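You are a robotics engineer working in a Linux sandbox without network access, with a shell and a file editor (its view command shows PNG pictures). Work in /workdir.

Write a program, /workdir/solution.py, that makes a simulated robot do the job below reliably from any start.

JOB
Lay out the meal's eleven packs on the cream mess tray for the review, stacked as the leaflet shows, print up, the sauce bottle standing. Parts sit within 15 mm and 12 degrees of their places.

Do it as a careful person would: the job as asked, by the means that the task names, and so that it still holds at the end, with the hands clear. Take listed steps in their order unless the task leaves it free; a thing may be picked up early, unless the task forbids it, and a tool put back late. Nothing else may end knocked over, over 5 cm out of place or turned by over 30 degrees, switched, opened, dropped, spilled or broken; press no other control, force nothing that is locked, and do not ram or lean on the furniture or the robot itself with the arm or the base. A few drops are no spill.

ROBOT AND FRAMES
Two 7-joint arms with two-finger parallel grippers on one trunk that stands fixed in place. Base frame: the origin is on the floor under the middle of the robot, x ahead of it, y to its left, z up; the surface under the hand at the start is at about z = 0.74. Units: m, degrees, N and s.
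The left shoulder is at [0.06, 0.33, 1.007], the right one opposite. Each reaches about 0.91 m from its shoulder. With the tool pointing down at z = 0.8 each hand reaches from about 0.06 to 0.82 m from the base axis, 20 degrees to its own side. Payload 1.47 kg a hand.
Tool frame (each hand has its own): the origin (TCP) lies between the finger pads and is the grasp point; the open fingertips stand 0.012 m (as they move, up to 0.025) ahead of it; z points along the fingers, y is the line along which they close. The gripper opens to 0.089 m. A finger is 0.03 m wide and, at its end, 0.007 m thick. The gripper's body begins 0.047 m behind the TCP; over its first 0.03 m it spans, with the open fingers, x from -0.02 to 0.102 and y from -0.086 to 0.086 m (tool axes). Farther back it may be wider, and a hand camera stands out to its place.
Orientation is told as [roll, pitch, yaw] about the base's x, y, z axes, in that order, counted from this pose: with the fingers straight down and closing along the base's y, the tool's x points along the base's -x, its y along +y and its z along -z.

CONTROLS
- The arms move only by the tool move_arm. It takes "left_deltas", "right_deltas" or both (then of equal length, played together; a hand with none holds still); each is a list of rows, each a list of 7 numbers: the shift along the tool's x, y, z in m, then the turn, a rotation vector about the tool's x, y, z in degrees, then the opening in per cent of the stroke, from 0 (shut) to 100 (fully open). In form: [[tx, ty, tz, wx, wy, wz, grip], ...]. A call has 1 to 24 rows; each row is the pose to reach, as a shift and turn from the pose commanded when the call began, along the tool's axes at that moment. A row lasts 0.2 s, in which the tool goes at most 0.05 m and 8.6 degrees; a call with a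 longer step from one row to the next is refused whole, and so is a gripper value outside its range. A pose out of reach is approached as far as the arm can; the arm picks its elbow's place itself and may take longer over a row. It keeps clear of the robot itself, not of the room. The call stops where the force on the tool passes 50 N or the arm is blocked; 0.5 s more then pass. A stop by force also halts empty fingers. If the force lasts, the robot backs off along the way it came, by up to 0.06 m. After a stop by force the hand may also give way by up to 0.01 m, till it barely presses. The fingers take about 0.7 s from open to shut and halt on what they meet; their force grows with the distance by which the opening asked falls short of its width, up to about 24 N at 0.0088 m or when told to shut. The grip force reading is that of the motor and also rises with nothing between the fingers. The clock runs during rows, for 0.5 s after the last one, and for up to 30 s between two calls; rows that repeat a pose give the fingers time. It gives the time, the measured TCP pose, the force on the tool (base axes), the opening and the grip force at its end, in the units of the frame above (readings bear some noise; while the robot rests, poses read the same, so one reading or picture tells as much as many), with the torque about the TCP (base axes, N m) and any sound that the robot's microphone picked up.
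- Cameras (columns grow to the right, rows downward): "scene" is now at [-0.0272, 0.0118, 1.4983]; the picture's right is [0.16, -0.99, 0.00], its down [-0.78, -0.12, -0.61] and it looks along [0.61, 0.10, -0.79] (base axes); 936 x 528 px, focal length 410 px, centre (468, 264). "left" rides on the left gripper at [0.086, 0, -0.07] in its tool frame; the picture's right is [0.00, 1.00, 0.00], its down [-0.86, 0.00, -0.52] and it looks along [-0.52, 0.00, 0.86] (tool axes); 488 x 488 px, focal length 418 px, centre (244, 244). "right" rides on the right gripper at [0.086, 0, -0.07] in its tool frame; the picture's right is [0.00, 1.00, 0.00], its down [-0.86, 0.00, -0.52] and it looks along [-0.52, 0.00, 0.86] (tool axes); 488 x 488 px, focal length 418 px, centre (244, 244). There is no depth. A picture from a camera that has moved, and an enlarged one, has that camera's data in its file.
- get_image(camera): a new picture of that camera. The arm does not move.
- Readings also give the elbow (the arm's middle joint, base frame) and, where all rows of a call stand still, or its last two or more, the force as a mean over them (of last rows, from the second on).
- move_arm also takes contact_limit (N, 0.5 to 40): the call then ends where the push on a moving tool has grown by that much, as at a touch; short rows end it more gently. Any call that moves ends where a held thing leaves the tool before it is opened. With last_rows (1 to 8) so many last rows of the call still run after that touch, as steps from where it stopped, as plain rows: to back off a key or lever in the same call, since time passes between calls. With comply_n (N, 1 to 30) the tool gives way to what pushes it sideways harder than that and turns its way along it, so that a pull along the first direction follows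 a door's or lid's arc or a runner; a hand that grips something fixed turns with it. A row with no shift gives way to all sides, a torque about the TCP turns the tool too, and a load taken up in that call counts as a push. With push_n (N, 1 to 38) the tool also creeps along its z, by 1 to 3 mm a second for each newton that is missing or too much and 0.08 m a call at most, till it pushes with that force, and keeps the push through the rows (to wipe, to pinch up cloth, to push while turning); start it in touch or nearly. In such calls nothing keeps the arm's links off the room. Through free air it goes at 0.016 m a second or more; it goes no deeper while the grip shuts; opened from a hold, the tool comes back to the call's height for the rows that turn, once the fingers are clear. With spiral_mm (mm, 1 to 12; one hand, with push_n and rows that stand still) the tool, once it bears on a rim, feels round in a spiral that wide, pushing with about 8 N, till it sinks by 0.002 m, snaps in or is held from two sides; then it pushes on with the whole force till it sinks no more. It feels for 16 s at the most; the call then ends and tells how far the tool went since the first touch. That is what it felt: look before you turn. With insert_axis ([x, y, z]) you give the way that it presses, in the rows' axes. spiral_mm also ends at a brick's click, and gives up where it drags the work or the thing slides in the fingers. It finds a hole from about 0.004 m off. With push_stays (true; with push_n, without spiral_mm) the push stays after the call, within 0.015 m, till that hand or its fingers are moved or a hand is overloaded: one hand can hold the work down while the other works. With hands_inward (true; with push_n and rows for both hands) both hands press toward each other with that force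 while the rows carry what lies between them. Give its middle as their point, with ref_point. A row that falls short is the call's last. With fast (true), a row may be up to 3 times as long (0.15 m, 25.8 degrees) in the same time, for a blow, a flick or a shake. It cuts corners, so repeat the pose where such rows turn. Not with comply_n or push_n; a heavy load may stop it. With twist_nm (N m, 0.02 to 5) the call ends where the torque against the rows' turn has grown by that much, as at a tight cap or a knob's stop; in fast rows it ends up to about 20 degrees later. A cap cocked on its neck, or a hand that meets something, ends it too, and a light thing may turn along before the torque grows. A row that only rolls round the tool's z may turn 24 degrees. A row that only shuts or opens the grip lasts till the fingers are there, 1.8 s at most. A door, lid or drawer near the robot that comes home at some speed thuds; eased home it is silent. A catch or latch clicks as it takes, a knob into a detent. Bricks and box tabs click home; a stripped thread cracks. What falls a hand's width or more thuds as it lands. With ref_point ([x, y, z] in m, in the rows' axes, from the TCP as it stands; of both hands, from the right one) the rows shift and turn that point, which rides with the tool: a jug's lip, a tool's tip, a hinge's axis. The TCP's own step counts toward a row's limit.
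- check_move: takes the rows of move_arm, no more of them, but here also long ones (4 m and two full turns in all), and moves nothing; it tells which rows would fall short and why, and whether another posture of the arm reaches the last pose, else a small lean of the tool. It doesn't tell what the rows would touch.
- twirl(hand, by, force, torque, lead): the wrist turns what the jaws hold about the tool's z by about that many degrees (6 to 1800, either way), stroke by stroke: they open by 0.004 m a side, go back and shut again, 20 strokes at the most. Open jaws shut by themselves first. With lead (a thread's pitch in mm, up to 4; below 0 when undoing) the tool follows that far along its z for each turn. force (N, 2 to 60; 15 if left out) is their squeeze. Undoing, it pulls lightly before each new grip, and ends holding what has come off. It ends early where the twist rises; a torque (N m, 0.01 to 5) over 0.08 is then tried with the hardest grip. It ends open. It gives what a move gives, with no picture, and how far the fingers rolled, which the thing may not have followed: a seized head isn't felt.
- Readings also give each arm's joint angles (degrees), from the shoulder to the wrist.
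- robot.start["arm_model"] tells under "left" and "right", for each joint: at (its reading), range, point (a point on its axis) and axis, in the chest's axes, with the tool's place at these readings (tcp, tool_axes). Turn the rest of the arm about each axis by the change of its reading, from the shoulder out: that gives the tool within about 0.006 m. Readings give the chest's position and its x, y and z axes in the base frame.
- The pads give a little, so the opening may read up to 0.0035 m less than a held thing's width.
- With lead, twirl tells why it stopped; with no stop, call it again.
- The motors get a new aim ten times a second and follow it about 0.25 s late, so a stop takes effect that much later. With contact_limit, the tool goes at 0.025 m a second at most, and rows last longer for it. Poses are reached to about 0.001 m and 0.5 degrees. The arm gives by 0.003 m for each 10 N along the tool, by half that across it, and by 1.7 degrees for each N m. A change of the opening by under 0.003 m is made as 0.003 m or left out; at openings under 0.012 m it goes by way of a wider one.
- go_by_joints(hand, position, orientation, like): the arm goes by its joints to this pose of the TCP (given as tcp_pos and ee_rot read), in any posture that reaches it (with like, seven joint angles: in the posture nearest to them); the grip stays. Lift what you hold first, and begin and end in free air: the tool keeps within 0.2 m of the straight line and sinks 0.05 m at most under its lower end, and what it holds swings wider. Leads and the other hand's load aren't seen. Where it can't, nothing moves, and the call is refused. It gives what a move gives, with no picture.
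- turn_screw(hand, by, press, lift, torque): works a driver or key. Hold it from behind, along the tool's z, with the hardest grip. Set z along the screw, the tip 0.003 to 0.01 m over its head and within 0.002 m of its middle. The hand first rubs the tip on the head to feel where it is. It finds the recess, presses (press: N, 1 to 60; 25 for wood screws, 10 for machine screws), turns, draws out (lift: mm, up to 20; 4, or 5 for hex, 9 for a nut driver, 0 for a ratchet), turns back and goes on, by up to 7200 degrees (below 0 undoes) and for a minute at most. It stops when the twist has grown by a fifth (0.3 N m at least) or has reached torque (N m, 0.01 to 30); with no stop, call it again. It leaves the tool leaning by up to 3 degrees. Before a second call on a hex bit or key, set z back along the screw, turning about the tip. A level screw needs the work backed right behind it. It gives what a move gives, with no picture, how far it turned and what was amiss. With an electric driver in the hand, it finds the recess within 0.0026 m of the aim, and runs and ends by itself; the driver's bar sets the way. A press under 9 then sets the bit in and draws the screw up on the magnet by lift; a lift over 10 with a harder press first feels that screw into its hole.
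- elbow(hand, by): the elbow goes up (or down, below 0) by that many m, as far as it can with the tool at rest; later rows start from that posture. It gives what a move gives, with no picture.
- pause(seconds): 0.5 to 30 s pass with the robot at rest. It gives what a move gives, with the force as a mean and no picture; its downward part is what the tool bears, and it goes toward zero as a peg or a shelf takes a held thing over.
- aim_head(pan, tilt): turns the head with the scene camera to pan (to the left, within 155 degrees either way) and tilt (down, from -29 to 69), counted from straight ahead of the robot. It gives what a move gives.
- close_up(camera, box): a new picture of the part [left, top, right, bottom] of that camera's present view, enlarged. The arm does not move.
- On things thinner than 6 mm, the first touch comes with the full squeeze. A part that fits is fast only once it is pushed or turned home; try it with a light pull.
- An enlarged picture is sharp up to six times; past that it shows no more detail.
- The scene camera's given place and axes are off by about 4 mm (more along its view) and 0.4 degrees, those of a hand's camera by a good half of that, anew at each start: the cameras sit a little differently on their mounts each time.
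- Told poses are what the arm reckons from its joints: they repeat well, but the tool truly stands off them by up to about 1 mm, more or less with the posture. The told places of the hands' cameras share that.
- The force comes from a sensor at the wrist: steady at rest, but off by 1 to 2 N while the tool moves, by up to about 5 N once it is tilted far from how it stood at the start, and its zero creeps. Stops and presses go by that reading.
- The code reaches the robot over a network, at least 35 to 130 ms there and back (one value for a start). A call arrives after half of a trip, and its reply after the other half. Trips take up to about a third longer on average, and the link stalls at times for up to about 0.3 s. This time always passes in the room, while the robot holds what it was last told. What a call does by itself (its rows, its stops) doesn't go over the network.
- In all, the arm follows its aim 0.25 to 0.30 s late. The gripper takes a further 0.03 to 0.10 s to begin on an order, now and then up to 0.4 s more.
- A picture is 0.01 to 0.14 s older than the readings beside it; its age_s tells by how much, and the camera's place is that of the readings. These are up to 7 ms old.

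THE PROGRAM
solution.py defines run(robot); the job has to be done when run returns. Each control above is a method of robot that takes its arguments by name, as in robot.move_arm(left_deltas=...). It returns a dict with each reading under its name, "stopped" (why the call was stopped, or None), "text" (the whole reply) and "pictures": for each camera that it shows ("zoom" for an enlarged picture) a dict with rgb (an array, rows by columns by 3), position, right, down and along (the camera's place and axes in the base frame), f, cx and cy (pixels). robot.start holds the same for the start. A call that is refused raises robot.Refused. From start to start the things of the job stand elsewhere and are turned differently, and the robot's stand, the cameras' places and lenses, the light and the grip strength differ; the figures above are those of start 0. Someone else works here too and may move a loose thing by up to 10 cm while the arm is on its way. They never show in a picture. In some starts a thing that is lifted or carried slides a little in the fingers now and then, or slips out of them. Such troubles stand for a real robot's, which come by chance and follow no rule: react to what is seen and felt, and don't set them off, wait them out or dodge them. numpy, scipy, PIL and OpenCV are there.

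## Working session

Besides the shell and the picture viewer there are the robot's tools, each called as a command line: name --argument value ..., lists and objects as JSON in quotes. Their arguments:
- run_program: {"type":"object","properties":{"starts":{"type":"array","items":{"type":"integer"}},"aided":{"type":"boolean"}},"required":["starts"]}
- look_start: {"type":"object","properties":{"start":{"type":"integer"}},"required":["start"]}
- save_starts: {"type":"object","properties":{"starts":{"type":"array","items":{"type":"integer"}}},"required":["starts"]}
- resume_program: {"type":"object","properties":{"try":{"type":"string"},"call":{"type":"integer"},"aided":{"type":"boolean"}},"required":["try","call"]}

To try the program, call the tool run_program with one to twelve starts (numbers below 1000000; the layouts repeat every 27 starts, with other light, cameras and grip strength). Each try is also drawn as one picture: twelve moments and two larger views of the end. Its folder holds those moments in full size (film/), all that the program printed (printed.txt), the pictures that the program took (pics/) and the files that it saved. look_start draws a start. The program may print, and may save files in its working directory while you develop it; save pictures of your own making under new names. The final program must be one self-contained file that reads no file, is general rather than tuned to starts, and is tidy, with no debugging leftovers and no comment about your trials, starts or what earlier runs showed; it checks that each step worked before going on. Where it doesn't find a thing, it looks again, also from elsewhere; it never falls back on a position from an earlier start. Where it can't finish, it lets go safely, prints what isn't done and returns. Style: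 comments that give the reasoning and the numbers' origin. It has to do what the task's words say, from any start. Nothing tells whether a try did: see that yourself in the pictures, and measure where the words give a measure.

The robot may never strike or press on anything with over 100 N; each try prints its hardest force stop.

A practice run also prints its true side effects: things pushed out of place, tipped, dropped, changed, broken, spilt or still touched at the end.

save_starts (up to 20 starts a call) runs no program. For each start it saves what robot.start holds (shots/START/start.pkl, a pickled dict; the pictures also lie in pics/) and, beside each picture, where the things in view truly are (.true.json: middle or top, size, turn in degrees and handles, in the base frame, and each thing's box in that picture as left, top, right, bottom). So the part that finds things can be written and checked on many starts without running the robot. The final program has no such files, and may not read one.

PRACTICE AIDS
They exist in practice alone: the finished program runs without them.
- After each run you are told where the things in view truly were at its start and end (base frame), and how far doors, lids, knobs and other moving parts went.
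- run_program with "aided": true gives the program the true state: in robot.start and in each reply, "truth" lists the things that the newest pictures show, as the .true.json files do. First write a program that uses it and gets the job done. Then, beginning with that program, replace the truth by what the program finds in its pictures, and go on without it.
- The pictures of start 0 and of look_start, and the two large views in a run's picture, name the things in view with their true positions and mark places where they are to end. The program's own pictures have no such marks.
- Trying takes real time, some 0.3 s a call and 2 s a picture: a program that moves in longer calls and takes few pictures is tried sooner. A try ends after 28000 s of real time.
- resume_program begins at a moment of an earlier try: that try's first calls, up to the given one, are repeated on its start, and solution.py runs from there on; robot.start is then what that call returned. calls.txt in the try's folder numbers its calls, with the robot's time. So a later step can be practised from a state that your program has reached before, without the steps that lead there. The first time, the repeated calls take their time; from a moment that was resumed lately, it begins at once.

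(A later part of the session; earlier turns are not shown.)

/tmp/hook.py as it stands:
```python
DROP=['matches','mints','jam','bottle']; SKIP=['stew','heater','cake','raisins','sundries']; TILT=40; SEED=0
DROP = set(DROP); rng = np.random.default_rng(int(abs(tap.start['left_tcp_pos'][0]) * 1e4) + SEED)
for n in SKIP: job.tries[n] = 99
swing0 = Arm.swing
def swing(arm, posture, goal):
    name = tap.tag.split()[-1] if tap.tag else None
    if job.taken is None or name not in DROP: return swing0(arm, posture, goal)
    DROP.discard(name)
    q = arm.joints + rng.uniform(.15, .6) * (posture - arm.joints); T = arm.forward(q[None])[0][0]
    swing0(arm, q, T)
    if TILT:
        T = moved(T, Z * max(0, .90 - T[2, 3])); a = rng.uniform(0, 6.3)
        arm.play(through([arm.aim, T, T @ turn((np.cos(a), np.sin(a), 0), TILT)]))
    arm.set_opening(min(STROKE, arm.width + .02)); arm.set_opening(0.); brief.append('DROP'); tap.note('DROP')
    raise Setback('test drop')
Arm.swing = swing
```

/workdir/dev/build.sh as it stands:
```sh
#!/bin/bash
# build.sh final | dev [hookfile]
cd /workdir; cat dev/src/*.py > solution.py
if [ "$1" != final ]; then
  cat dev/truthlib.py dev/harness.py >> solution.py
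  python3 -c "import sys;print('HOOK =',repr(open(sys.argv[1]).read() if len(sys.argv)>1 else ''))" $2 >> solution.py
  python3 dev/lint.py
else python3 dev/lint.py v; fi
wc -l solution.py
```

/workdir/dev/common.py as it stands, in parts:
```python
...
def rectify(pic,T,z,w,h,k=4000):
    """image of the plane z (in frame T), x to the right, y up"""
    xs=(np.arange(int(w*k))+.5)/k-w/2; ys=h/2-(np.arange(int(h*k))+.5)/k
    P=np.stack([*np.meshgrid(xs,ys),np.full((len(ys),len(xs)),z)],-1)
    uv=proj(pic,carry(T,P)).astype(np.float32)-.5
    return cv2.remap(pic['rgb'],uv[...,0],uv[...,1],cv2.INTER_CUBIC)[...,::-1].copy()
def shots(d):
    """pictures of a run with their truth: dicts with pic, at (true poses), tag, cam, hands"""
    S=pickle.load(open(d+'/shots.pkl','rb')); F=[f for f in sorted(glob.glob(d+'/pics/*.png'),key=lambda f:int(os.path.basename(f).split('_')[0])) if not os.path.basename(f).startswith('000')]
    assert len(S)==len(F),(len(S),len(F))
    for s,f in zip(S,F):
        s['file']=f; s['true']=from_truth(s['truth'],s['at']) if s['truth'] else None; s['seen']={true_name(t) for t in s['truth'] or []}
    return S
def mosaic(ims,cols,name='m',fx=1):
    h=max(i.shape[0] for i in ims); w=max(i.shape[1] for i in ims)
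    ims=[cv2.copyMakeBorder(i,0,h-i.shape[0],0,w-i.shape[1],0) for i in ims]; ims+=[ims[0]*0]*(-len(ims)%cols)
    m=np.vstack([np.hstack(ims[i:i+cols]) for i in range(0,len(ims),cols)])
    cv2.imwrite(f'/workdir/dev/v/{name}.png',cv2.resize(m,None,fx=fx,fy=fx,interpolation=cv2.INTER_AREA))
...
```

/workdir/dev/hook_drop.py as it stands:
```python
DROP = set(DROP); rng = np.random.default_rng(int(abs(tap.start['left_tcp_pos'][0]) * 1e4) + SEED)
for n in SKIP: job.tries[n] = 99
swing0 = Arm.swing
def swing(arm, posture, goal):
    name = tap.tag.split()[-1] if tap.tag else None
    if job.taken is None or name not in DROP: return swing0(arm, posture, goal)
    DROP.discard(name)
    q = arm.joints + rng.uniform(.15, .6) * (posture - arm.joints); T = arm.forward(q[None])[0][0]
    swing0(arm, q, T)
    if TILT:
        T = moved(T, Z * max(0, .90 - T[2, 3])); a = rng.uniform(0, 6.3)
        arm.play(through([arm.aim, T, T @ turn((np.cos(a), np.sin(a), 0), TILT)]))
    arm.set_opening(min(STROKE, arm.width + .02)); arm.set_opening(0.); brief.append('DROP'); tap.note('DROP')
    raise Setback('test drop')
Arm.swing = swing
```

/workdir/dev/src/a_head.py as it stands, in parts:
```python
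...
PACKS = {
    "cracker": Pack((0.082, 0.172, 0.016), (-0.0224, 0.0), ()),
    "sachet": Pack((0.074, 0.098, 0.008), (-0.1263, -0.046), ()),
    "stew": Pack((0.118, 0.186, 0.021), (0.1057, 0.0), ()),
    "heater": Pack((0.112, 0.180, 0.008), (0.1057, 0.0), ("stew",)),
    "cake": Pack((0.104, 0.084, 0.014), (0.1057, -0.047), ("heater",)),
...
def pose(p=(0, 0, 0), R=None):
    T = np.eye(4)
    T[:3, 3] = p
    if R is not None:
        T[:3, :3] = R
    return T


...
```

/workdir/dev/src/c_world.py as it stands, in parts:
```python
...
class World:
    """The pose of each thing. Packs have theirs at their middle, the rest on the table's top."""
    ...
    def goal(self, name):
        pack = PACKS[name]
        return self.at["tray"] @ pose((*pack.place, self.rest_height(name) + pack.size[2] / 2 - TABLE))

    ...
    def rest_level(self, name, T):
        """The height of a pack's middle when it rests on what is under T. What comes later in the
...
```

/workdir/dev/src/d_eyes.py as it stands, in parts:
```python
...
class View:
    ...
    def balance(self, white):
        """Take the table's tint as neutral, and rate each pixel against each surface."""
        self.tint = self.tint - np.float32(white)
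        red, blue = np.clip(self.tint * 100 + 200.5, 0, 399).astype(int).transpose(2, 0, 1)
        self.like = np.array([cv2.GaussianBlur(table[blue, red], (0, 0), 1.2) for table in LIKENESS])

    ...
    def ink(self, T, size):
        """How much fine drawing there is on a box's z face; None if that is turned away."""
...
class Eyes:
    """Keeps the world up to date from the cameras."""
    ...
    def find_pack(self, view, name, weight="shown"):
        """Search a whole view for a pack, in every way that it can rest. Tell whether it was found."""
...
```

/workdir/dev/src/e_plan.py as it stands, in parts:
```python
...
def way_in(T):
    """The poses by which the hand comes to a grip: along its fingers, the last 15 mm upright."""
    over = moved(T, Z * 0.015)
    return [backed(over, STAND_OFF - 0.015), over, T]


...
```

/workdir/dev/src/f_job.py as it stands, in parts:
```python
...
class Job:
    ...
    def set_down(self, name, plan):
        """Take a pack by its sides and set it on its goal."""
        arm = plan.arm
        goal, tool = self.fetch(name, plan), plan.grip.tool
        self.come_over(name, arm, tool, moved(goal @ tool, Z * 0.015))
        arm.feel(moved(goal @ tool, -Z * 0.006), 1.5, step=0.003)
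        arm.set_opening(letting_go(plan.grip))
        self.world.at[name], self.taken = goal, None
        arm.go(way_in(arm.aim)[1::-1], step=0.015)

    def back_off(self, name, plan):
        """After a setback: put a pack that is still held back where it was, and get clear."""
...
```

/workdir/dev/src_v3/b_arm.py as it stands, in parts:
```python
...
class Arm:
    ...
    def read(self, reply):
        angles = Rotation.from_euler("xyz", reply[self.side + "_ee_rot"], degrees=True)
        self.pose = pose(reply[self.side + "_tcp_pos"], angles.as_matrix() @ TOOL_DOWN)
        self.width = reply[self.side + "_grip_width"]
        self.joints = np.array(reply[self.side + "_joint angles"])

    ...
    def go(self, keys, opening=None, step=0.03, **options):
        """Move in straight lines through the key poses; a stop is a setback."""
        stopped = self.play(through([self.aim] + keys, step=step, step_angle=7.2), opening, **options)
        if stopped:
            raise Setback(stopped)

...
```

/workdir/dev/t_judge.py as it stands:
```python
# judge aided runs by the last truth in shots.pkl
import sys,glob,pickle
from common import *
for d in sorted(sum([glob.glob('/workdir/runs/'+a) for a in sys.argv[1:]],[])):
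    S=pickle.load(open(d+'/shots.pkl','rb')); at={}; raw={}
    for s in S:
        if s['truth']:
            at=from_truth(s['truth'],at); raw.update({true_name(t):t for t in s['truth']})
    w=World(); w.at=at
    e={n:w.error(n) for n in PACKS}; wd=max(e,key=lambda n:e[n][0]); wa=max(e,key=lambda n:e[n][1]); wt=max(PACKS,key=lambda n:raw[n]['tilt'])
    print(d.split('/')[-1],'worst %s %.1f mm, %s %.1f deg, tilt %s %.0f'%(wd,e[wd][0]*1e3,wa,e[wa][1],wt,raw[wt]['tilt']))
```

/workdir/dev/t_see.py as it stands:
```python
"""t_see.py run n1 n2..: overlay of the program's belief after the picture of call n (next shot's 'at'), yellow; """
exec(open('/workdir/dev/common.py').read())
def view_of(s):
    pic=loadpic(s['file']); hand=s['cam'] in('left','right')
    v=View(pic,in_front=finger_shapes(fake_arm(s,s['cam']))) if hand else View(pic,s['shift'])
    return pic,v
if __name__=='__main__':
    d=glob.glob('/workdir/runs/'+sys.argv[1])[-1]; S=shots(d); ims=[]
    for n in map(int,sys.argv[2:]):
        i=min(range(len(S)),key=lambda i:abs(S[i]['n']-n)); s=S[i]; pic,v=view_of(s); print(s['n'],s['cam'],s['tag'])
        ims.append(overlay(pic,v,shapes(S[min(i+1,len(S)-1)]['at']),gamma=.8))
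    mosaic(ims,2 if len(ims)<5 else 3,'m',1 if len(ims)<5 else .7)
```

run_program --starts '[1,5,8,9,19,28]' --aided true

```text
start 1: the program ran to its end; ended at 490 s after 299 calls; force stops 0; side effects: none; picture: runs/021_start1/film.png
truly, at the start (base frame, m): mess tray middle [0.486, -0.044, 0.749], turned 162.0 degrees; stew carton middle [0.644, -0.408, 0.809], turned -84.0 degrees; heater sleeve middle [0.639, -0.361, 0.806], turned -84.0 degrees; raisin pouch middle [0.686, -0.261, 0.802], turned -84.0 degrees; cake pouch middle [0.57, -0.274, 0.802], turned -84.0 degrees; sundries pack middle [0.634, -0.314, 0.798], turned -84.0 degrees; cracker pouch middle [0.637, 0.283, 0.791], turned -109.0 degrees; jam pouch middle [0.639, 0.42, 0.748], turned -85.0 degrees; mint roll middle [0.411, 0.219, 0.749], turned -25.0 degrees; orange drink sachet middle [0.621, 0.238, 0.787], turned -109.0 degrees; match box middle [0.778, 0.466, 0.748], turned 52.0 degrees; mini sauce bottle middle [0.793, 0.253, 0.772], turned 106.0 degrees; pouch rack middle [0.636, -0.338, 0.764], turned -83.0 degrees; pouch rack middle [0.629, 0.26, 0.764], turned -109.0 degrees
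truly, at the end (base frame, m): mess tray middle [0.486, -0.044, 0.749], turned 162.0 degrees; stew carton middle [0.644, -0.408, 0.809], turned -84.0 degrees; heater sleeve middle [0.639, -0.361, 0.806], turned -84.0 degrees; raisin pouch middle [0.686, -0.261, 0.802], turned -84.0 degrees; cake pouch middle [0.57, -0.274, 0.802], turned -84.0 degrees; sundries pack middle [0.634, -0.314, 0.798], turned -84.0 degrees; cracker pouch middle [0.51, -0.051, 0.751], turned -18.0 degrees; jam pouch middle [0.501, -0.074, 0.767], turned 162.0 degrees; mint roll middle [0.523, -0.002, 0.768], turned 162.0 degrees; orange drink sachet middle [0.618, -0.039, 0.747], turned -18.0 degrees; match box middle [0.62, -0.038, 0.759], turned -18.0 degrees; mini sauce bottle middle [0.589, -0.14, 0.775], turned 130.0 degrees
matches: test drop
mints: test drop
jam: test drop
bottle: test drop
bottle: it isn't where it was
Not done: stew, heater, cake, raisins, sundries.
cra sac mat DROP ! (-24 -442/63) mat min DROP ! mis-min4/179 (125 -179/4) id90~90/2 min mis-min1/120 mis-min16/0 (8 1/0) jam DROP ! (50 -491/29) jam bot DROP ! mis-bot32/138 (-69 -420/90) id90~90/2 bot mis-bot2/92 ! mis-bot42/71 (-65 -410/90) id90~90/1 bot mis-bot2/89 mis-bot4/91 (259 -279/90) id90~90/2 bot mis-bot1/94 mis-bot20/0 (12 -0/0)

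start 5: the program ran to its end; ended at 503 s after 308 calls; force stops 0; side effects: none; picture: runs/021_start5/film.png
truly, at the start (base frame, m): mess tray middle [0.616, 0.008, 0.749], turned -176.0 degrees; stew carton middle [0.693, -0.393, 0.809], turned -75.0 degrees; heater sleeve middle [0.68, -0.348, 0.806], turned -75.0 degrees; raisin pouch middle [0.711, -0.242, 0.802], turned -75.0 degrees; cake pouch middle [0.599, -0.273, 0.802], turned -75.0 degrees; sundries pack middle [0.668, -0.303, 0.798], turned -75.0 degrees; cracker pouch middle [0.725, 0.266, 0.791], turned -88.0 degrees; jam pouch middle [0.747, 0.358, 0.748], turned -29.0 degrees; mint roll middle [0.556, 0.321, 0.749], turned 114.0 degrees; orange drink sachet middle [0.727, 0.219, 0.787], turned -88.0 degrees; match box middle [0.893, 0.379, 0.748], turned -13.0 degrees; mini sauce bottle middle [0.857, 0.444, 0.772], turned -25.0 degrees
truly, at the end (base frame, m): mess tray middle [0.616, 0.008, 0.749], turned -176.0 degrees; stew carton middle [0.693, -0.393, 0.809], turned -75.0 degrees; heater sleeve middle [0.68, -0.348, 0.806], turned -75.0 degrees; raisin pouch middle [0.711, -0.242, 0.802], turned -75.0 degrees; cake pouch middle [0.599, -0.273, 0.802], turned -75.0 degrees; sundries pack middle [0.668, -0.303, 0.798], turned -75.0 degrees; cracker pouch middle [0.641, 0.007, 0.751], turned 4.0 degrees; jam pouch middle [0.639, -0.014, 0.767], turned -176.0 degrees; mint roll middle [0.633, 0.06, 0.768], turned -176.0 degrees; orange drink sachet middle [0.733, 0.061, 0.747], turned 3.0 degrees; match box middle [0.735, 0.064, 0.759], turned -176.0 degrees; mini sauce bottle middle [0.745, -0.043, 0.775], turned 132.0 degrees
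matches: test drop
mints: test drop
jam: test drop
bottle: test drop
Not done: stew, heater, cake, raisins, sundries.
cra sac mat DROP ! mis-mat2/180 (-119 -346/26) id180~180/3 mat (306 -170/4) mat min DROP ! (20 -199/57) min jam DROP ! mis-jam3/180 (-152 -350/59) id180~180/2 jam (225 -301/4) jam bot DROP ! mis-bot1/84 (-93 -422/90) id90~90/2 bot mis-bot3/88

start 8: the program ran to its end; ended at 551 s after 337 calls; force stops 0; side effects: none; picture: runs/021_start8/film.png
truly, at the start (base frame, m): mess tray middle [0.607, -0.05, 0.749], turned -1.0 degrees; stew carton middle [0.612, -0.384, 0.809], turned -76.0 degrees; heater sleeve middle [0.6, -0.339, 0.806], turned -76.0 degrees; raisin pouch middle [0.634, -0.233, 0.802], turned -76.0 degrees; cake pouch middle [0.521, -0.262, 0.802], turned -76.0 degrees; sundries pack middle [0.589, -0.293, 0.798], turned -76.0 degrees; cracker pouch middle [0.702, 0.228, 0.791], turned -62.0 degrees; jam pouch middle [0.478, 0.228, 0.748], turned -102.0 degrees; mint roll middle [0.886, 0.148, 0.749], turned -132.0 degrees; orange drink sachet middle [0.725, 0.187, 0.787], turned -62.0 degrees; match box middle [0.663, 0.348, 0.748], turned 144.0 degrees; mini sauce bottle middle [0.775, 0.394, 0.772], turned -147.0 degrees; pouch rack middle [0.595, -0.316, 0.764], turned -76.0 degrees; pouch rack middle [0.713, 0.208, 0.764], turned -62.0 degrees
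truly, at the end (base frame, m): mess tray middle [0.608, -0.05, 0.749], turned -1.0 degrees; stew carton middle [0.612, -0.384, 0.809], turned -76.0 degrees; heater sleeve middle [0.6, -0.339, 0.806], turned -76.0 degrees; raisin pouch middle [0.634, -0.233, 0.802], turned -76.0 degrees; cake pouch middle [0.521, -0.262, 0.802], turned -76.0 degrees; sundries pack middle [0.589, -0.293, 0.798], turned -76.0 degrees; cracker pouch middle [0.587, -0.051, 0.751], turned -1.0 degrees; jam pouch middle [0.587, -0.021, 0.767], turned 179.0 degrees; mint roll middle [0.587, -0.1, 0.768], turned 180.0 degrees; orange drink sachet middle [0.487, -0.095, 0.747], turned -1.0 degrees; match box middle [0.481, -0.095, 0.759], turned 179.0 degrees; mini sauce bottle middle [0.483, 0.012, 0.775], turned -4.0 degrees
matches: test drop
mints: the fingers met something
mints: test drop
jam: test drop
bottle: test drop
bottle: it isn't where it was
bottle: the fingers met something
Not done: stew, heater, cake, raisins, sundries.
mis-sma12/1 mis-mat13/0 mis-min16/1 mis-bot15/0 cra (7 -3/0) cra:sli sac mat DROP ! (155 364/14) mat min ! (304 253/49) (303 254/47) min DROP ! mis-min5/8 (90 134/42) id0~18/12 min jam DROP ! (-35 138/79) jam bot DROP ! mis-bot31/55 (278 396/90) id90~90/27 bot mis-bot27/121 ! mis-bot26/71 (283 400/90) id90~90/22 bot mis-bot29/146 ! mis-bot19/122 (290 403/90) id90~90/4 bot mis-bot2/89 mis-bot5/84 (-83 163/90) id90~90/2 bot mis-bot4/85

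start 9: the program ran to its end; ended at 562 s after 361 calls; force stops 0; side effects: none; picture: runs/021_start9/film.png
truly, at the start (base frame, m): mess tray middle [0.618, 0.035, 0.749], turned -90.0 degrees; stew carton middle [0.632, -0.37, 0.809], turned -63.0 degrees; heater sleeve middle [0.61, -0.328, 0.806], turned -63.0 degrees; raisin pouch middle [0.618, -0.218, 0.802], turned -63.0 degrees; cake pouch middle [0.515, -0.271, 0.802], turned -63.0 degrees; sundries pack middle [0.589, -0.286, 0.798], turned -63.0 degrees; cracker pouch middle [0.495, 0.347, 0.791], turned -85.0 degrees; jam pouch middle [0.614, 0.447, 0.748], turned 7.0 degrees; mint roll middle [0.41, 0.2, 0.749], turned 85.0 degrees; orange drink sachet middle [0.499, 0.3, 0.787], turned -85.0 degrees; match box middle [0.722, 0.429, 0.748], turned -40.0 degrees; mini sauce bottle middle [0.67, 0.315, 0.772], turned 94.0 degrees; pouch rack middle [0.497, 0.323, 0.764], turned -85.0 degrees; pouch rack middle [0.599, -0.307, 0.764], turned -63.0 degrees
truly, at the end (base frame, m): mess tray middle [0.618, 0.035, 0.749], turned -90.0 degrees; stew carton middle [0.632, -0.37, 0.809], turned -63.0 degrees; heater sleeve middle [0.61, -0.328, 0.806], turned -63.0 degrees; raisin pouch middle [0.618, -0.218, 0.802], turned -63.0 degrees; cake pouch middle [0.515, -0.271, 0.802], turned -63.0 degrees; sundries pack middle [0.589, -0.286, 0.798], turned -63.0 degrees; cracker pouch middle [0.62, 0.058, 0.751], turned -90.0 degrees; jam pouch middle [0.645, 0.057, 0.767], turned -90.0 degrees; mint roll middle [0.571, 0.057, 0.768], turned -90.0 degrees; orange drink sachet middle [0.574, 0.157, 0.747], turned 89.0 degrees; match box middle [0.574, 0.161, 0.759], turned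 90.0 degrees; mini sauce bottle middle [0.681, 0.16, 0.775], turned 155.0 degrees; pouch rack middle [0.497, 0.324, 0.764], turned -85.0 degrees
matches: test drop
mints: test drop
jam: test drop
bottle: test drop
Not done: stew, heater, cake, raisins, sundries.
cra sac mat DROP ! mis-mat3/180 (-199 182/26) id180~180/1 mat mis-mat1/120 (102 -181/90) id90~90/2 mat mis-mat1/119 mis-mat17/0 (2 -9/0) min DROP ! mis-min2/179 (-139 -129/8) id90~90/3 min mis-min2/119 jam DROP ! mis-jam2/180 (-221 -11/64) id0~180/1 jam mis-jam1/180 mis-jam1/180 id180~180/1 jam mis-jam37/70 (-3 -269/70) jam bot DROP ! mis-bot4/89 (-112 -109/90) id90~90/1 bot mis-bot2/89 mis-bot1/92 (101 -291/90) id90~90/1 bot mis-bot4/85

start 19: the program ran to its end; ended at 560 s after 345 calls; force stops 0; side effects: none; picture: runs/021_start19/film.png
truly, at the start (base frame, m): mess tray middle [0.61, -0.139, 0.749], turned -177.0 degrees; stew carton middle [0.678, -0.443, 0.809], turned -90.0 degrees; heater sleeve middle [0.678, -0.396, 0.806], turned -90.0 degrees; raisin pouch middle [0.735, -0.302, 0.802], turned -90.0 degrees; cake pouch middle [0.619, -0.303, 0.802], turned -90.0 degrees; sundries pack middle [0.678, -0.349, 0.798], turned -90.0 degrees; cracker pouch middle [0.742, 0.274, 0.791], turned -91.0 degrees; jam pouch middle [0.576, 0.294, 0.748], turned 84.0 degrees; mint roll middle [0.513, 0.039, 0.749], turned 157.0 degrees; orange drink sachet middle [0.741, 0.227, 0.787], turned -91.0 degrees; match box middle [0.896, 0.339, 0.748], turned -156.0 degrees; mini sauce bottle middle [0.728, 0.055, 0.772], turned 146.0 degrees; pouch rack middle [0.678, -0.373, 0.764], turned -90.0 degrees; pouch rack middle [0.742, 0.251, 0.764], turned -91.0 degrees
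truly, at the end (base frame, m): mess tray middle [0.61, -0.139, 0.749], turned -177.0 degrees; stew carton middle [0.678, -0.443, 0.809], turned -90.0 degrees; heater sleeve middle [0.678, -0.396, 0.806], turned -90.0 degrees; raisin pouch middle [0.735, -0.302, 0.802], turned -90.0 degrees; cake pouch middle [0.619, -0.303, 0.802], turned -90.0 degrees; sundries pack middle [0.678, -0.349, 0.798], turned -90.0 degrees; cracker pouch middle [0.637, -0.136, 0.751], turned 3.0 degrees; jam pouch middle [0.634, -0.167, 0.767], turned 3.0 degrees; mint roll middle [0.629, -0.089, 0.768], turned 2.0 degrees; orange drink sachet middle [0.734, -0.086, 0.747], turned 2.0 degrees; match box middle [0.734, -0.087, 0.759], turned 3.0 degrees; mini sauce bottle middle [0.739, -0.193, 0.775], turned 85.0 degrees
matches: test drop
mints: test drop
jam: test drop
bottle: test drop
Not done: stew, heater, cake, raisins, sundries.
cra sac (-7 -4/1) sac:sli mat DROP ! (-157 -324/24) mat (334 -186/77) mat min DROP ! mis-min1/180 (50 -125/16) id90~90/2 min mis-min1/120 mis-min1/180 id90~180/2 min mis-min1/90 mis-min2/180 id90~90/1 min mis-min1/117 mis-min18/0 (12 -2/1) jam DROP ! (40 -457/62) jam bot DROP ! mis-bot3/92 (-113 -221/90) id90~90/3 bot mis-bot1/89

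start 28: the program ran to its end; ended at 414 s after 257 calls; force stops 0; side effects: none; picture: runs/021_start28/film.png
truly, at the start (base frame, m): mess tray middle [0.486, -0.044, 0.749], turned 162.0 degrees; stew carton middle [0.644, -0.408, 0.809], turned -84.0 degrees; heater sleeve middle [0.639, -0.361, 0.806], turned -84.0 degrees; raisin pouch middle [0.686, -0.261, 0.802], turned -84.0 degrees; cake pouch middle [0.57, -0.274, 0.802], turned -84.0 degrees; sundries pack middle [0.634, -0.314, 0.798], turned -84.0 degrees; cracker pouch middle [0.637, 0.283, 0.791], turned -109.0 degrees; jam pouch middle [0.639, 0.42, 0.748], turned -85.0 degrees; mint roll middle [0.411, 0.219, 0.749], turned -25.0 degrees; orange drink sachet middle [0.621, 0.238, 0.787], turned -109.0 degrees; match box middle [0.778, 0.466, 0.748], turned 52.0 degrees; mini sauce bottle middle [0.793, 0.253, 0.772], turned 106.0 degrees; pouch rack middle [0.629, 0.26, 0.764], turned -109.0 degrees
truly, at the end (base frame, m): mess tray middle [0.486, -0.044, 0.749], turned 162.0 degrees; stew carton middle [0.644, -0.408, 0.809], turned -84.0 degrees; heater sleeve middle [0.639, -0.361, 0.806], turned -84.0 degrees; raisin pouch middle [0.686, -0.261, 0.802], turned -84.0 degrees; cake pouch middle [0.57, -0.274, 0.802], turned -84.0 degrees; sundries pack middle [0.634, -0.314, 0.798], turned -84.0 degrees; cracker pouch middle [0.512, -0.049, 0.751], turned -17.0 degrees; jam pouch middle [0.502, -0.076, 0.767], turned 162.0 degrees; mint roll middle [0.525, -0.003, 0.768], turned 162.0 degrees; orange drink sachet middle [0.619, -0.036, 0.747], turned -17.0 degrees; match box middle [0.622, -0.037, 0.759], turned -18.0 degrees; mini sauce bottle middle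 [0.594, -0.14, 0.775], turned -177.0 degrees
matches: test drop
mints: test drop
jam: test drop
bottle: test drop
Not done: stew, heater, cake, raisins, sundries.
cra sac mat DROP ! (-11 -478/63) mat min DROP ! mis-min6/179 (110 -166/22) id90~90/3 min mis-min1/122 mis-min15/0 (5 1/0) jam DROP ! (21 -457/53) jam bot DROP ! mis-bot5/86 (-54 -365/90) id90~90/2 bot mis-bot3/90 mis-bot18/0 (8 -2/0)
```

```bash
cd /workdir/dev; sed -i "s/    e={n:w.error(n) for n in PACKS};/    P=[n for n in PACKS if not w.standing(n)]; e={n:w.error(n) for n in P};/; s/wt=max(PACKS,/wt=max(P,/" t_judge.py; python3 t_judge.py '021_*'; for f in ../runs/021_*/log.txt; do echo $f; grep -E "INK|IDENT" $f | grep -v "IDENT bottle" | awk '/INK/{printf "%s:%s ",$4,$5} /IDENT/{print "|",$1,$4,$(NF-5),$(NF-4),$(NF-3),$(NF-2)}'; done; grep -h "IDENT bottle" ../runs/021_*/log.txt | grep "true 0"
```

```text
021_start1 worst jam 3.8 mm, cracker 0.0 deg, tilt cracker 0
021_start19 worst cracker 5.0 mm, sachet 1.0 deg, tilt cracker 0
021_start28 worst bottle 7.3 mm, cracker 1.0 deg, tilt cracker 0
021_start5 worst sachet 6.0 mm, sachet 1.0 deg, tilt cracker 0
021_start8 worst sachet 6.2 mm, mints 1.0 deg, tilt cracker 0
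021_start9 worst sachet 4.7 mm, sachet 1.0 deg, tilt cracker 0
../runs/021_start1/log.txt
0:0.239 180:None 0:0.239 180:None | 82 matches tilt 0 true 0
0:0.201 180:None 0:0.201 180:None | 108 matches tilt 0 true 0
0:0.041 90:None 90:0.028 180:None 0:0.041 90:0.028 90:None 180:None | 131 mints tilt 90 true 90
0:0.172 90:None 90:None 180:None 0:0.172 90:None 90:None 180:None | 158 mints tilt 0 true 0
0:0.215 180:None 0:0.215 180:None | 180 jam tilt 0 true 0
0:0.19 180:None 0:0.19 180:None | 205 jam tilt 0 true 0
../runs/021_start19/log.txt
0:0.263 180:None 0:0.263 180:None | 90 matches tilt 0 true 0
0:0.22 180:None 0:0.22 180:None | 117 matches tilt 0 true 0
0:0.224 180:None 0:0.224 180:None | 141 matches tilt 0 true 0
0:0.024 90:None 90:None 180:None 0:0.024 90:None 90:None 180:None | 164 mints tilt 90 true 90
0:0.031 90:None 90:None 180:None 0:0.031 90:None 90:None 180:None | 194 mints tilt 90 true 180
0:0.032 90:None 90:None 180:None 0:0.032 90:None 90:None 180:None | 219 mints tilt 90 true 90
0:0.168 90:None 90:None 180:None 0:0.168 90:None 90:None 180:None | 246 mints tilt 0 true 0
0:0.198 180:None 0:0.198 180:None | 269 jam tilt 0 true 0
0:0.188 180:None 0:0.188 180:None | 294 jam tilt 0 true 0
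../runs/021_start28/log.txt
0:0.259 180:None 0:0.259 180:None | 80 matches tilt 0 true 0
0:0.219 180:None 0:0.219 180:None | 106 matches tilt 0 true 0
0:0.027 90:None 90:0.03 180:None 0:0.027 90:0.03 90:None 180:None | 130 mints tilt 90 true 90
0:0.161 90:None 90:None 180:None 0:0.161 90:None 90:None 180:None | 157 mints tilt 0 true 0
0:0.207 180:None 0:0.207 180:None | 180 jam tilt 0 true 0
0:0.198 180:None 0:0.198 180:None | 205 jam tilt 0 true 0
../runs/021_start5/log.txt
0:0.021 180:None 0:0.021 180:None | 82 matches tilt 180 true 180
0:0.212 180:None 0:0.212 180:None | 107 matches tilt 0 true 0
0:0.278 180:None 0:0.278 180:None | 132 matches tilt 0 true 0
0:0.188 90:None 90:None 180:None 0:0.188 90:None 90:None 180:None | 154 mints tilt 0 true 0
0:0.188 90:None 90:None 180:None 0:0.188 90:None 90:None 180:None | 179 mints tilt 0 true 0
0:0.086 180:None 0:0.086 180:None | 203 jam tilt 180 true 180
0:0.272 180:None 0:0.272 180:None | 231 jam tilt 0 true 0
0:0.197 180:None 0:0.197 180:None | 256 jam tilt 0 true 0
../runs/021_start8/log.txt
0:0.276 180:None 0:0.276 180:None | 87 matches tilt 0 true 0
0:0.252 180:None 0:0.252 180:None | 113 matches tilt 0 true 0
0:0.169 90:None 90:None 180:None 0:0.169 90:None 180:None 90:None | 132 mints tilt 0 true 0
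0:0.153 90:None 90:0.022 180:None 0:0.153 90:0.022 90:None 180:None | 157 mints tilt 0 true 18
0:0.176 90:None 90:None 180:None 0:0.176 90:None 90:None 180:None | 181 mints tilt 0 true 0
0:0.216 180:None 0:0.216 180:None | 204 jam tilt 0 true 0
0:0.203 180:None 0:0.203 180:None | 228 jam tilt 0 true 0
../runs/021_start9/log.txt
0:0.012 180:None 0:0.012 180:None | 75 matches tilt 180 true 180
90:None 90:None 90:None 90:None | 106 matches tilt 90 true 90
0:0.221 180:None 0:0.221 180:None | 133 matches tilt 0 true 0
0:0.022 90:None 90:None 180:None 0:0.022 90:None 90:None 180:None | 157 mints tilt 90 true 90
0:0.172 90:None 90:None 180:None 0:0.172 90:None 90:None 180:None | 183 mints tilt 0 true 0
0:0.112 180:None 0:0.112 180:None | 205 jam tilt 0 true 180
0:0.101 180:None 0:0.101 180:None | 229 jam tilt 180 true 180
180:None 0:0.22 180:None 0:0.22 | 259 jam tilt 0 true 0
0:0.224 180:None 0:0.224 180:None | 283 jam tilt 0 true 0
299 t489.6 IDENT bottle [ 0.589 -0.138  0.776] tilt 0 true 0 off 2
345 t559.9 IDENT bottle [ 0.739 -0.194  0.776] tilt 0 true 0 off 1
257 t414.1 IDENT bottle [ 0.597 -0.141  0.776] tilt 0 true 0 off 3
308 t502.9 IDENT bottle [ 0.742 -0.044  0.776] tilt 0 true 0 off 3
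337 t550.8 IDENT bottle [0.484 0.011 0.776] tilt 0 true 0 off 2
361 t562.4 IDENT bottle [0.682 0.161 0.776] tilt 0 true 0 off 1
```

```bash
cd /workdir/dev; (echo "DROP=['cracker','sachet','cake','raisins']; SKIP=['sundries','matches','mints','jam','bottle']; TILT=0; SEED=0"; cat hook_drop.py) > /tmp/hook.py; python3 - <<'E'
def sub(f,a,b):
    s=open('src/'+f).read(); assert s.count(a)==1,(f,a,s.count(a)); open('src/'+f,'w').write(s.replace(a,b))
sub('f_job.py','''        self.world.at[name], self.taken = goal, None
        arm.go(way_in(arm.aim)[1::-1], step=0.015)

    def back_off''','''        self.world.at[name], self.taken = pose((*goal[:2, 3], self.world.rest_level(name, goal)), goal[:3, :3]), None
        arm.go(way_in(arm.aim)[1::-1], step=0.015)

    def back_off''')
E
./build.sh dev /tmp/hook.py
```

```text
1596 solution.py
```

run_program --starts '[29,31,32,33,35]' --aided true

```text
start 29: the program ran to its end; ended at 820 s after 485 calls; force stops 1, the hardest at 50 N; side effects: none; picture: runs/022_start29/film.png
truly, at the start (base frame, m): mess tray middle [0.474, -0.006, 0.749], turned -167.0 degrees; stew carton middle [0.567, -0.436, 0.809], turned -123.0 degrees; heater sleeve middle [0.593, -0.396, 0.806], turned -123.0 degrees; raisin pouch middle [0.692, -0.348, 0.802], turned -123.0 degrees; cake pouch middle [0.594, -0.286, 0.802], turned -123.0 degrees; sundries pack middle [0.618, -0.357, 0.798], turned -123.0 degrees; cracker pouch middle [0.624, 0.237, 0.791], turned -90.0 degrees; jam pouch middle [0.785, 0.27, 0.748], turned 152.0 degrees; mint roll middle [0.6, 0.333, 0.749], turned -69.0 degrees; orange drink sachet middle [0.624, 0.19, 0.787], turned -90.0 degrees; match box middle [0.389, 0.201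, 0.748], turned 162.0 degrees; mini sauce bottle middle [0.908, 0.353, 0.772], turned 101.0 degrees; pouch rack middle [0.624, 0.213, 0.764], turned -90.0 degrees; pouch rack middle [0.605, -0.376, 0.764], turned -123.0 degrees
truly, at the end (base frame, m): mess tray middle [0.478, -0.007, 0.749], turned -167.0 degrees; stew carton middle [0.381, -0.033, 0.753], turned 13.0 degrees; heater sleeve middle [0.375, -0.03, 0.768], turned 13.0 degrees; raisin pouch middle [0.383, 0.349, 0.747], turned 59.0 degrees; cake pouch middle [0.366, 0.016, 0.779], turned -167.0 degrees; sundries pack middle [0.618, -0.357, 0.798], turned 57.0 degrees; cracker pouch middle [0.502, 0.0, 0.751], turned -166.0 degrees; jam pouch middle [0.785, 0.27, 0.748], turned 152.0 degrees; mint roll middle [0.6, 0.331, 0.749], turned -70.0 degrees; orange drink sachet middle [0.594, 0.066, 0.747], turned -167.0 degrees; match box middle [0.389, 0.201, 0.748], turned 162.0 degrees; mini sauce bottle middle [0.908, 0.353, 0.772], turned 101.0 degrees; pouch rack middle [0.605, -0.377, 0.764], turned -123.0 degrees
cracker: test drop
cracker: it isn't where it was
sachet: test drop
stew: it isn't where it was
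cake: test drop
cake: stopped in row 3 (left hand): the held thing left the tool; the commanded pose is now the measured one
cake: stopped (left hand): the force on the tool passed its limit at 50 N (the readings are from after the stop); the commanded pose is now the measured one
raisins: test drop
raisins: it is no longer between the fingers
raisins: the fingers met something
raisins: the fingers met something
raisins: the fingers met something
raisins: the fingers met something
raisins: the fingers met something
raisins: the fingers met something
Not done: raisins, sundries, matches, mints, jam, bottle.
cra DROP ! mis-cra21/170 (-157 -358/32) id180~170/14 cra:set mis-cra19/10 ! cra:set mis-cra21/10 ! cra:set mis-cra21/10 ! mis-cra21/170 (-158 -359/33) id180~170/14 cra:set mis-cra17/10 ! cra:set mis-cra18/10 (96 -425/26) cra:set sac DROP ! (-99 -154/27) sac:set ste ! (-102 444/90) ste hea (-11 3/0) hea:sli cak DROP ! mis-cak5/162 (-127 172/78) id180~162/4 cak:set mis-cak9/18 ! mis-cak4/180 (-112 229/65) id180~180/4 cak:set mis-cak4/180 (-105 -330/90) id180~90/48 cak:set ! (-68 -287/45) cak:set rai DROP ! mis-rai4/180 (-320 172/73) id180~180/4 rai:set gone ! (-320 172/180) id180~180/3 rai:set ! (-320 171/180) id180~180/2 rai:set ! (-320 171/180) id180~180/3 rai:set ! (-319 171/180) id180~180/3 rai:set ! (-319 171/180) id180~180/3 rai:set ! (-318 171/180) id180~180/3 rai:set ! (-321 170/180) id180~180/3 rai:set (-93 -413/46)

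start 31: the program ran to its end; ended at 656 s after 371 calls; force stops 0; side effects: none; picture: runs/022_start31/film.png
truly, at the start (base frame, m): mess tray middle [0.584, -0.016, 0.749], turned -27.0 degrees; stew carton middle [0.582, -0.409, 0.809], turned -98.0 degrees; heater sleeve middle [0.588, -0.362, 0.806], turned -98.0 degrees; raisin pouch middle [0.658, -0.277, 0.802], turned -98.0 degrees; cake pouch middle [0.543, -0.261, 0.802], turned -98.0 degrees; sundries pack middle [0.594, -0.316, 0.798], turned -98.0 degrees; cracker pouch middle [0.7, 0.28, 0.791], turned -88.0 degrees; jam pouch middle [0.49, 0.27, 0.748], turned 62.0 degrees; mint roll middle [0.6, 0.403, 0.749], turned -140.0 degrees; orange drink sachet middle [0.702, 0.233, 0.787], turned -88.0 degrees; match box middle [0.801, 0.354, 0.748], turned -170.0 degrees; mini sauce bottle middle [0.649, 0.336, 0.772], turned 23.0 degrees; pouch rack middle [0.591, -0.339, 0.764], turned -98.0 degrees
truly, at the end (base frame, m): mess tray middle [0.586, -0.017, 0.749], turned -27.0 degrees; stew carton middle [0.68, -0.067, 0.753], turned 153.0 degrees; heater sleeve middle [0.675, -0.064, 0.768], turned 154.0 degrees; raisin pouch middle [0.7, -0.021, 0.779], turned 153.0 degrees; cake pouch middle [0.655, -0.1, 0.779], turned 160.0 degrees; sundries pack middle [0.594, -0.316, 0.798], turned -100.0 degrees; cracker pouch middle [0.652, 0.423, 0.762], turned 68.0 degrees; jam pouch middle [0.49, 0.27, 0.748], turned 62.0 degrees; mint roll middle [0.599, 0.402, 0.749], turned -140.0 degrees; orange drink sachet middle [0.686, 0.185, 0.749], turned -88.0 degrees; match box middle [0.801, 0.354, 0.748], turned -170.0 degrees; mini sauce bottle middle [0.607, 0.353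, 0.752], turned -173.0 degrees
cracker: test drop
cracker: the fingers met something
sachet: test drop
cake: test drop
raisins: test drop
raisins: it isn't where it was
Not done: cracker, sachet, sundries, matches, mints, jam, bottle.
cra DROP ! mis-cra30/167 (-108 442/86) id180~167/15 cra:set mis-cra34/13 ! cra:set mis-cra33/13 ! mis-cra19/167 (-105 426/89) id180~167/15 cra:set mis-cra31/13 ! cra:set mis-cra14/13 ! cra:set mis-cra28/13 ! cra:set mis-cra15/13 ! cra:set mis-cra34/13 ! cra:set mis-cra14/13 ! sac DROP ! (131 279/62) id0~11/16 (123 272/63) id0~11/9 (130 276/63) id0~11/9 ste hea (-7 2/0) hea:sli cak DROP ! (-128 -319/69) cak:set rai DROP ! mis-rai55/21 (116 -239/90) id90~90/40 rai mis-rai86/72 ! mis-rai11/158 (31 -167/74) id180~158/16 cak:sli (-3 5/10) cak:sli (-3 4/8) rai:set mis-rai18/158 ! rai:set mis-rai18/158 mis-rai2/180 (-18 2/2) id180~180/1 rai:set (-210 -278/57) rai:set

start 32: the program ran to its end; ended at 628 s after 373 calls; force stops 0; side effects: none; picture: runs/022_start32/film.png
truly, at the start (base frame, m): mess tray middle [0.616, 0.008, 0.749], turned -176.0 degrees; stew carton middle [0.693, -0.393, 0.809], turned -75.0 degrees; heater sleeve middle [0.68, -0.348, 0.806], turned -75.0 degrees; raisin pouch middle [0.711, -0.242, 0.802], turned -75.0 degrees; cake pouch middle [0.599, -0.273, 0.802], turned -75.0 degrees; sundries pack middle [0.668, -0.303, 0.798], turned -75.0 degrees; cracker pouch middle [0.725, 0.266, 0.791], turned -88.0 degrees; jam pouch middle [0.748, 0.357, 0.748], turned -29.0 degrees; mint roll middle [0.557, 0.321, 0.749], turned 114.0 degrees; orange drink sachet middle [0.727, 0.219, 0.787], turned -88.0 degrees; match box middle [0.893, 0.379, 0.748], turned -13.0 degrees; mini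 sauce bottle middle [0.857, 0.444, 0.772], turned -25.0 degrees; pouch rack middle [0.674, -0.326, 0.764], turned -75.0 degrees
truly, at the end (base frame, m): mess tray middle [0.613, 0.006, 0.749], turned -179.0 degrees; stew carton middle [0.505, 0.002, 0.753], turned 180.0 degrees; heater sleeve middle [0.502, 0.002, 0.768], turned -180.0 degrees; raisin pouch middle [0.509, -0.042, 0.779], turned -180.0 degrees; cake pouch middle [0.505, 0.052, 0.779], turned -180.0 degrees; sundries pack middle [0.667, -0.304, 0.798], turned -75.0 degrees; cracker pouch middle [0.634, 0.004, 0.751], turned -1.0 degrees; jam pouch middle [0.744, 0.371, 0.748], turned -32.0 degrees; mint roll middle [0.557, 0.321, 0.749], turned 114.0 degrees; orange drink sachet middle [0.762, 0.184, 0.744], turned 93.0 degrees; match box middle [0.893, 0.379, 0.748], turned -13.0 degrees; mini sauce bottle middle [0.865, 0.454, 0.772], turned -46.0 degrees
cracker: test drop
sachet: test drop
sachet: it slipped out of the fingers
sachet: the grip missed
cake: test drop
raisins: test drop
Not done: sachet, sundries, matches, mints, jam, bottle.
cra DROP ! mis-cra18/7 (-199 -356/49) id0~18/12 cra:set mis-cra13/0 sac DROP ! mis-sac8/162 (-9 -79/84) id180~162/5 sac:set mis-sac7/18 ! mis-sac13/163 (-14 -81/81) id180~163/6 sac:set mis-sac8/17 ! mis-sac14/180 (-16 -128/89) id180~180/2 (-26 -129/180) id180~180/1 (-26 -130/180) id180~180/1 ste hea cak DROP ! mis-cak6/172 (25 224/61) id180~172/6 cak:set mis-cak8/8 (118 -178/90) cak:set ! cak:set rai DROP ! mis-rai1/180 (-51 157/1) id0~180/2 rai:set mis-rai2/180 mis-rai2/180 id180~180/2 rai:set (114 -284/180) id180~180/3 rai:set (113 -296/85) rai:set

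start 33: the program ran to its end; ended at 525 s after 312 calls; force stops 0; side effects: none; picture: runs/022_start33/film.png
truly, at the start (base frame, m): mess tray middle [0.665, 0.042, 0.749], turned -84.0 degrees; stew carton middle [0.602, -0.356, 0.809], turned -83.0 degrees; heater sleeve middle [0.596, -0.31, 0.806], turned -83.0 degrees; raisin pouch middle [0.641, -0.209, 0.802], turned -83.0 degrees; cake pouch middle [0.526, -0.225, 0.802], turned -83.0 degrees; sundries pack middle [0.59, -0.263, 0.798], turned -83.0 degrees; cracker pouch middle [0.714, 0.38, 0.791], turned -107.0 degrees; jam pouch middle [0.535, 0.44, 0.748], turned 49.0 degrees; mint roll middle [0.862, 0.337, 0.749], turned 44.0 degrees; orange drink sachet middle [0.7, 0.335, 0.787], turned -107.0 degrees; match box middle [0.849, 0.474, 0.748], turned 32.0 degrees; mini sauce bottle middle [0.671, 0.52, 0.772], turned 68.0 degrees; pouch rack middle [0.593, -0.286, 0.764], turned -82.0 degrees
truly, at the end (base frame, m): mess tray middle [0.664, 0.046, 0.749], turned -84.0 degrees; stew carton middle [0.675, -0.051, 0.753], turned -84.0 degrees; heater sleeve middle [0.673, -0.052, 0.768], turned -84.0 degrees; raisin pouch middle [0.675, -0.167, 0.799], turned -81.0 degrees; cake pouch middle [0.628, -0.056, 0.779], turned -85.0 degrees; sundries pack middle [0.579, -0.266, 0.798], turned 58.0 degrees; cracker pouch middle [0.661, 0.066, 0.751], turned 97.0 degrees; jam pouch middle [0.535, 0.44, 0.748], turned 49.0 degrees; mint roll middle [0.862, 0.337, 0.749], turned 44.0 degrees; orange drink sachet middle [0.629, 0.165, 0.761], turned 83.0 degrees; match box middle [0.857, 0.482, 0.748], turned 36.0 degrees; mini sauce bottle middle [0.671, 0.52, 0.772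], turned 68.0 degrees
cracker: test drop
sachet: test drop
cake: test drop
raisins: test drop
raisins: the grip missed
raisins: it slipped out of the fingers
raisins: the fingers met something
Not done: cracker, sachet, raisins, sundries, matches, mints, jam, bottle.
cra DROP ! mis-cra13/172 (-398 152/28) id180~172/9 cra:set mis-cra9/8 mis-cra4/180 (39 -339/19) cra:set mis-cra4/180 mis-cra4/180 id180~180/4 (2 -1/180) id180~180/4 (2 -0/180) id180~180/4 sac DROP ! mis-sac5/172 (4 25/13) id180~172/15 mis-sac21/8 (2 37/180) id180~172/15 mis-sac22/8 (2 38/180) id180~172/16 ste hea cak DROP ! mis-cak12/88 (367 -243/69) cak:set rai DROP ! mis-rai10/20 (109 -67/21) id0~27/16 rai:set mis-rai24/2 ! rai:set ! rai:set ! mis-rai14/17 (104 -68/17) id0~26/13 rai:set mis-rai15/10 ! rai:set mis-rai13/4 ! rai:set mis-rai13/2 ! mis-rai78/91 (127 -7/11) id90~90/11 rai:set mis-rai17/91 ! rai:set mis-rai17/93 ! mis-rai11/101 (102 -60/90) id90~90/13

start 35: the program ran to its end; ended at 509 s after 306 calls; force stops 0; side effects: none; picture: runs/022_start35/film.png
truly, at the start (base frame, m): mess tray middle [0.607, -0.05, 0.749], turned -1.0 degrees; stew carton middle [0.612, -0.384, 0.809], turned -76.0 degrees; heater sleeve middle [0.6, -0.339, 0.806], turned -76.0 degrees; raisin pouch middle [0.634, -0.233, 0.802], turned -76.0 degrees; cake pouch middle [0.521, -0.262, 0.802], turned -76.0 degrees; sundries pack middle [0.589, -0.293, 0.798], turned -76.0 degrees; cracker pouch middle [0.702, 0.228, 0.791], turned -62.0 degrees; jam pouch middle [0.478, 0.228, 0.748], turned -102.0 degrees; mint roll middle [0.886, 0.148, 0.749], turned -132.0 degrees; orange drink sachet middle [0.725, 0.187, 0.787], turned -62.0 degrees; match box middle [0.663, 0.348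, 0.748], turned 144.0 degrees; pouch rack middle [0.595, -0.316, 0.764], turned -76.0 degrees; pouch rack middle [0.713, 0.208, 0.764], turned -62.0 degrees; layout leaflet middle [0.93, -0.117, 0.873], turned -88.0 degrees
truly, at the end (base frame, m): mess tray middle [0.603, -0.048, 0.749], turned -1.0 degrees; stew carton middle [0.71, -0.051, 0.753], turned 179.0 degrees; heater sleeve middle [0.711, -0.05, 0.768], turned 179.0 degrees; raisin pouch middle [0.748, -0.208, 0.757], turned -43.0 degrees; cake pouch middle [0.709, -0.097, 0.779], turned 179.0 degrees; sundries pack middle [0.589, -0.293, 0.798], turned 83.0 degrees; cracker pouch middle [0.582, -0.05, 0.751], turned 180.0 degrees; jam pouch middle [0.478, 0.228, 0.748], turned -102.0 degrees; mint roll middle [0.886, 0.148, 0.749], turned -132.0 degrees; orange drink sachet middle [0.476, -0.092, 0.747], turned 179.0 degrees; match box middle [0.659, 0.353, 0.748], turned 146.0 degrees; mini sauce bottle middle [0.775, 0.394, 0.772], turned -147.0 degrees
cracker: test drop
sachet: test drop
cake: test drop
raisins: test drop
Not done: raisins, sundries, matches, mints, jam, bottle.
cra DROP ! (39 464/55) id0~19/12 cra:set cra:sli sac DROP ! (282 231/24) id0~6/6 sac:set ste hea (-8 1/2) hea:sli cak DROP ! mis-cak1/180 (-342 -147/4) id0~180/4 cak:set mis-cak2/180 mis-cak2/180 id180~180/2 cak:set (-347 237/58) cak:set rai DROP ! mis-rai15/168 (52 -204/45) id180~168/12 mis-rai15/12 (50 -201/180) id180~168/12 mis-rai15/12 (50 -201/180) id180~168/12
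```

```bash
cd /workdir/dev; cat > t_ink.py <<'E'
exec(open('/workdir/dev/t_see.py').read().split("if __name__")[0])
import re
R=[]
for d in sorted(sum([glob.glob('/workdir/runs/'+a) for a in sys.argv[1:]],[])):
    S=shots(d); log=open(d+'/log.txt').read()
    for m in re.finditer(r'^(\d+) t\S+ IDENT (\w+) .* tilt (\d+) true (\S+) off (\d+)',log,re.M):
        n,name=int(m[1]),m[2]
        if name=='bottle' or m[4]=='[]': continue
        i=max(i for i,s in enumerate(S) if s['n']<=n and s['cam'] in('left','right')); s=S[i]
        if i+1>=len(S): continue
        pic,v=view_of(s); v.balance(s['white'][s['cam']]); w=World(); w.at=dict(s['at']); e=Eyes(None,w)
        if not e.find_pack(v,name,'area'): continue
        T=w.at[name]
        if T[2,2]<.9: continue
        R.append(dict(name=name,true=float(m[4]),T=T,light=v.light,camera=v.camera,f=v.f,centre=v.centre,im=rectify(pic,T,PACKS[name].size[2]/2,*PACKS[name].size[:2],1000),run=d[-11:],n=n))
pickle.dump(R,open('/tmp/ink.pkl','wb'))
ims=[]
for name in PACKS:
    for up in (1,0): ims+=[cv2.resize(r['im'],None,fx=1.2,fy=1.2) for r in R if r['name']==name and (r['true']<45)==up][:3 if up else 4]
mosaic([np.uint8(255*(i/255)**.8) for i in ims],10)
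E
OMP_NUM_THREADS=1 timeout 550 python3 t_ink.py '021_*' '022_*'
```

```text
(no output)
```

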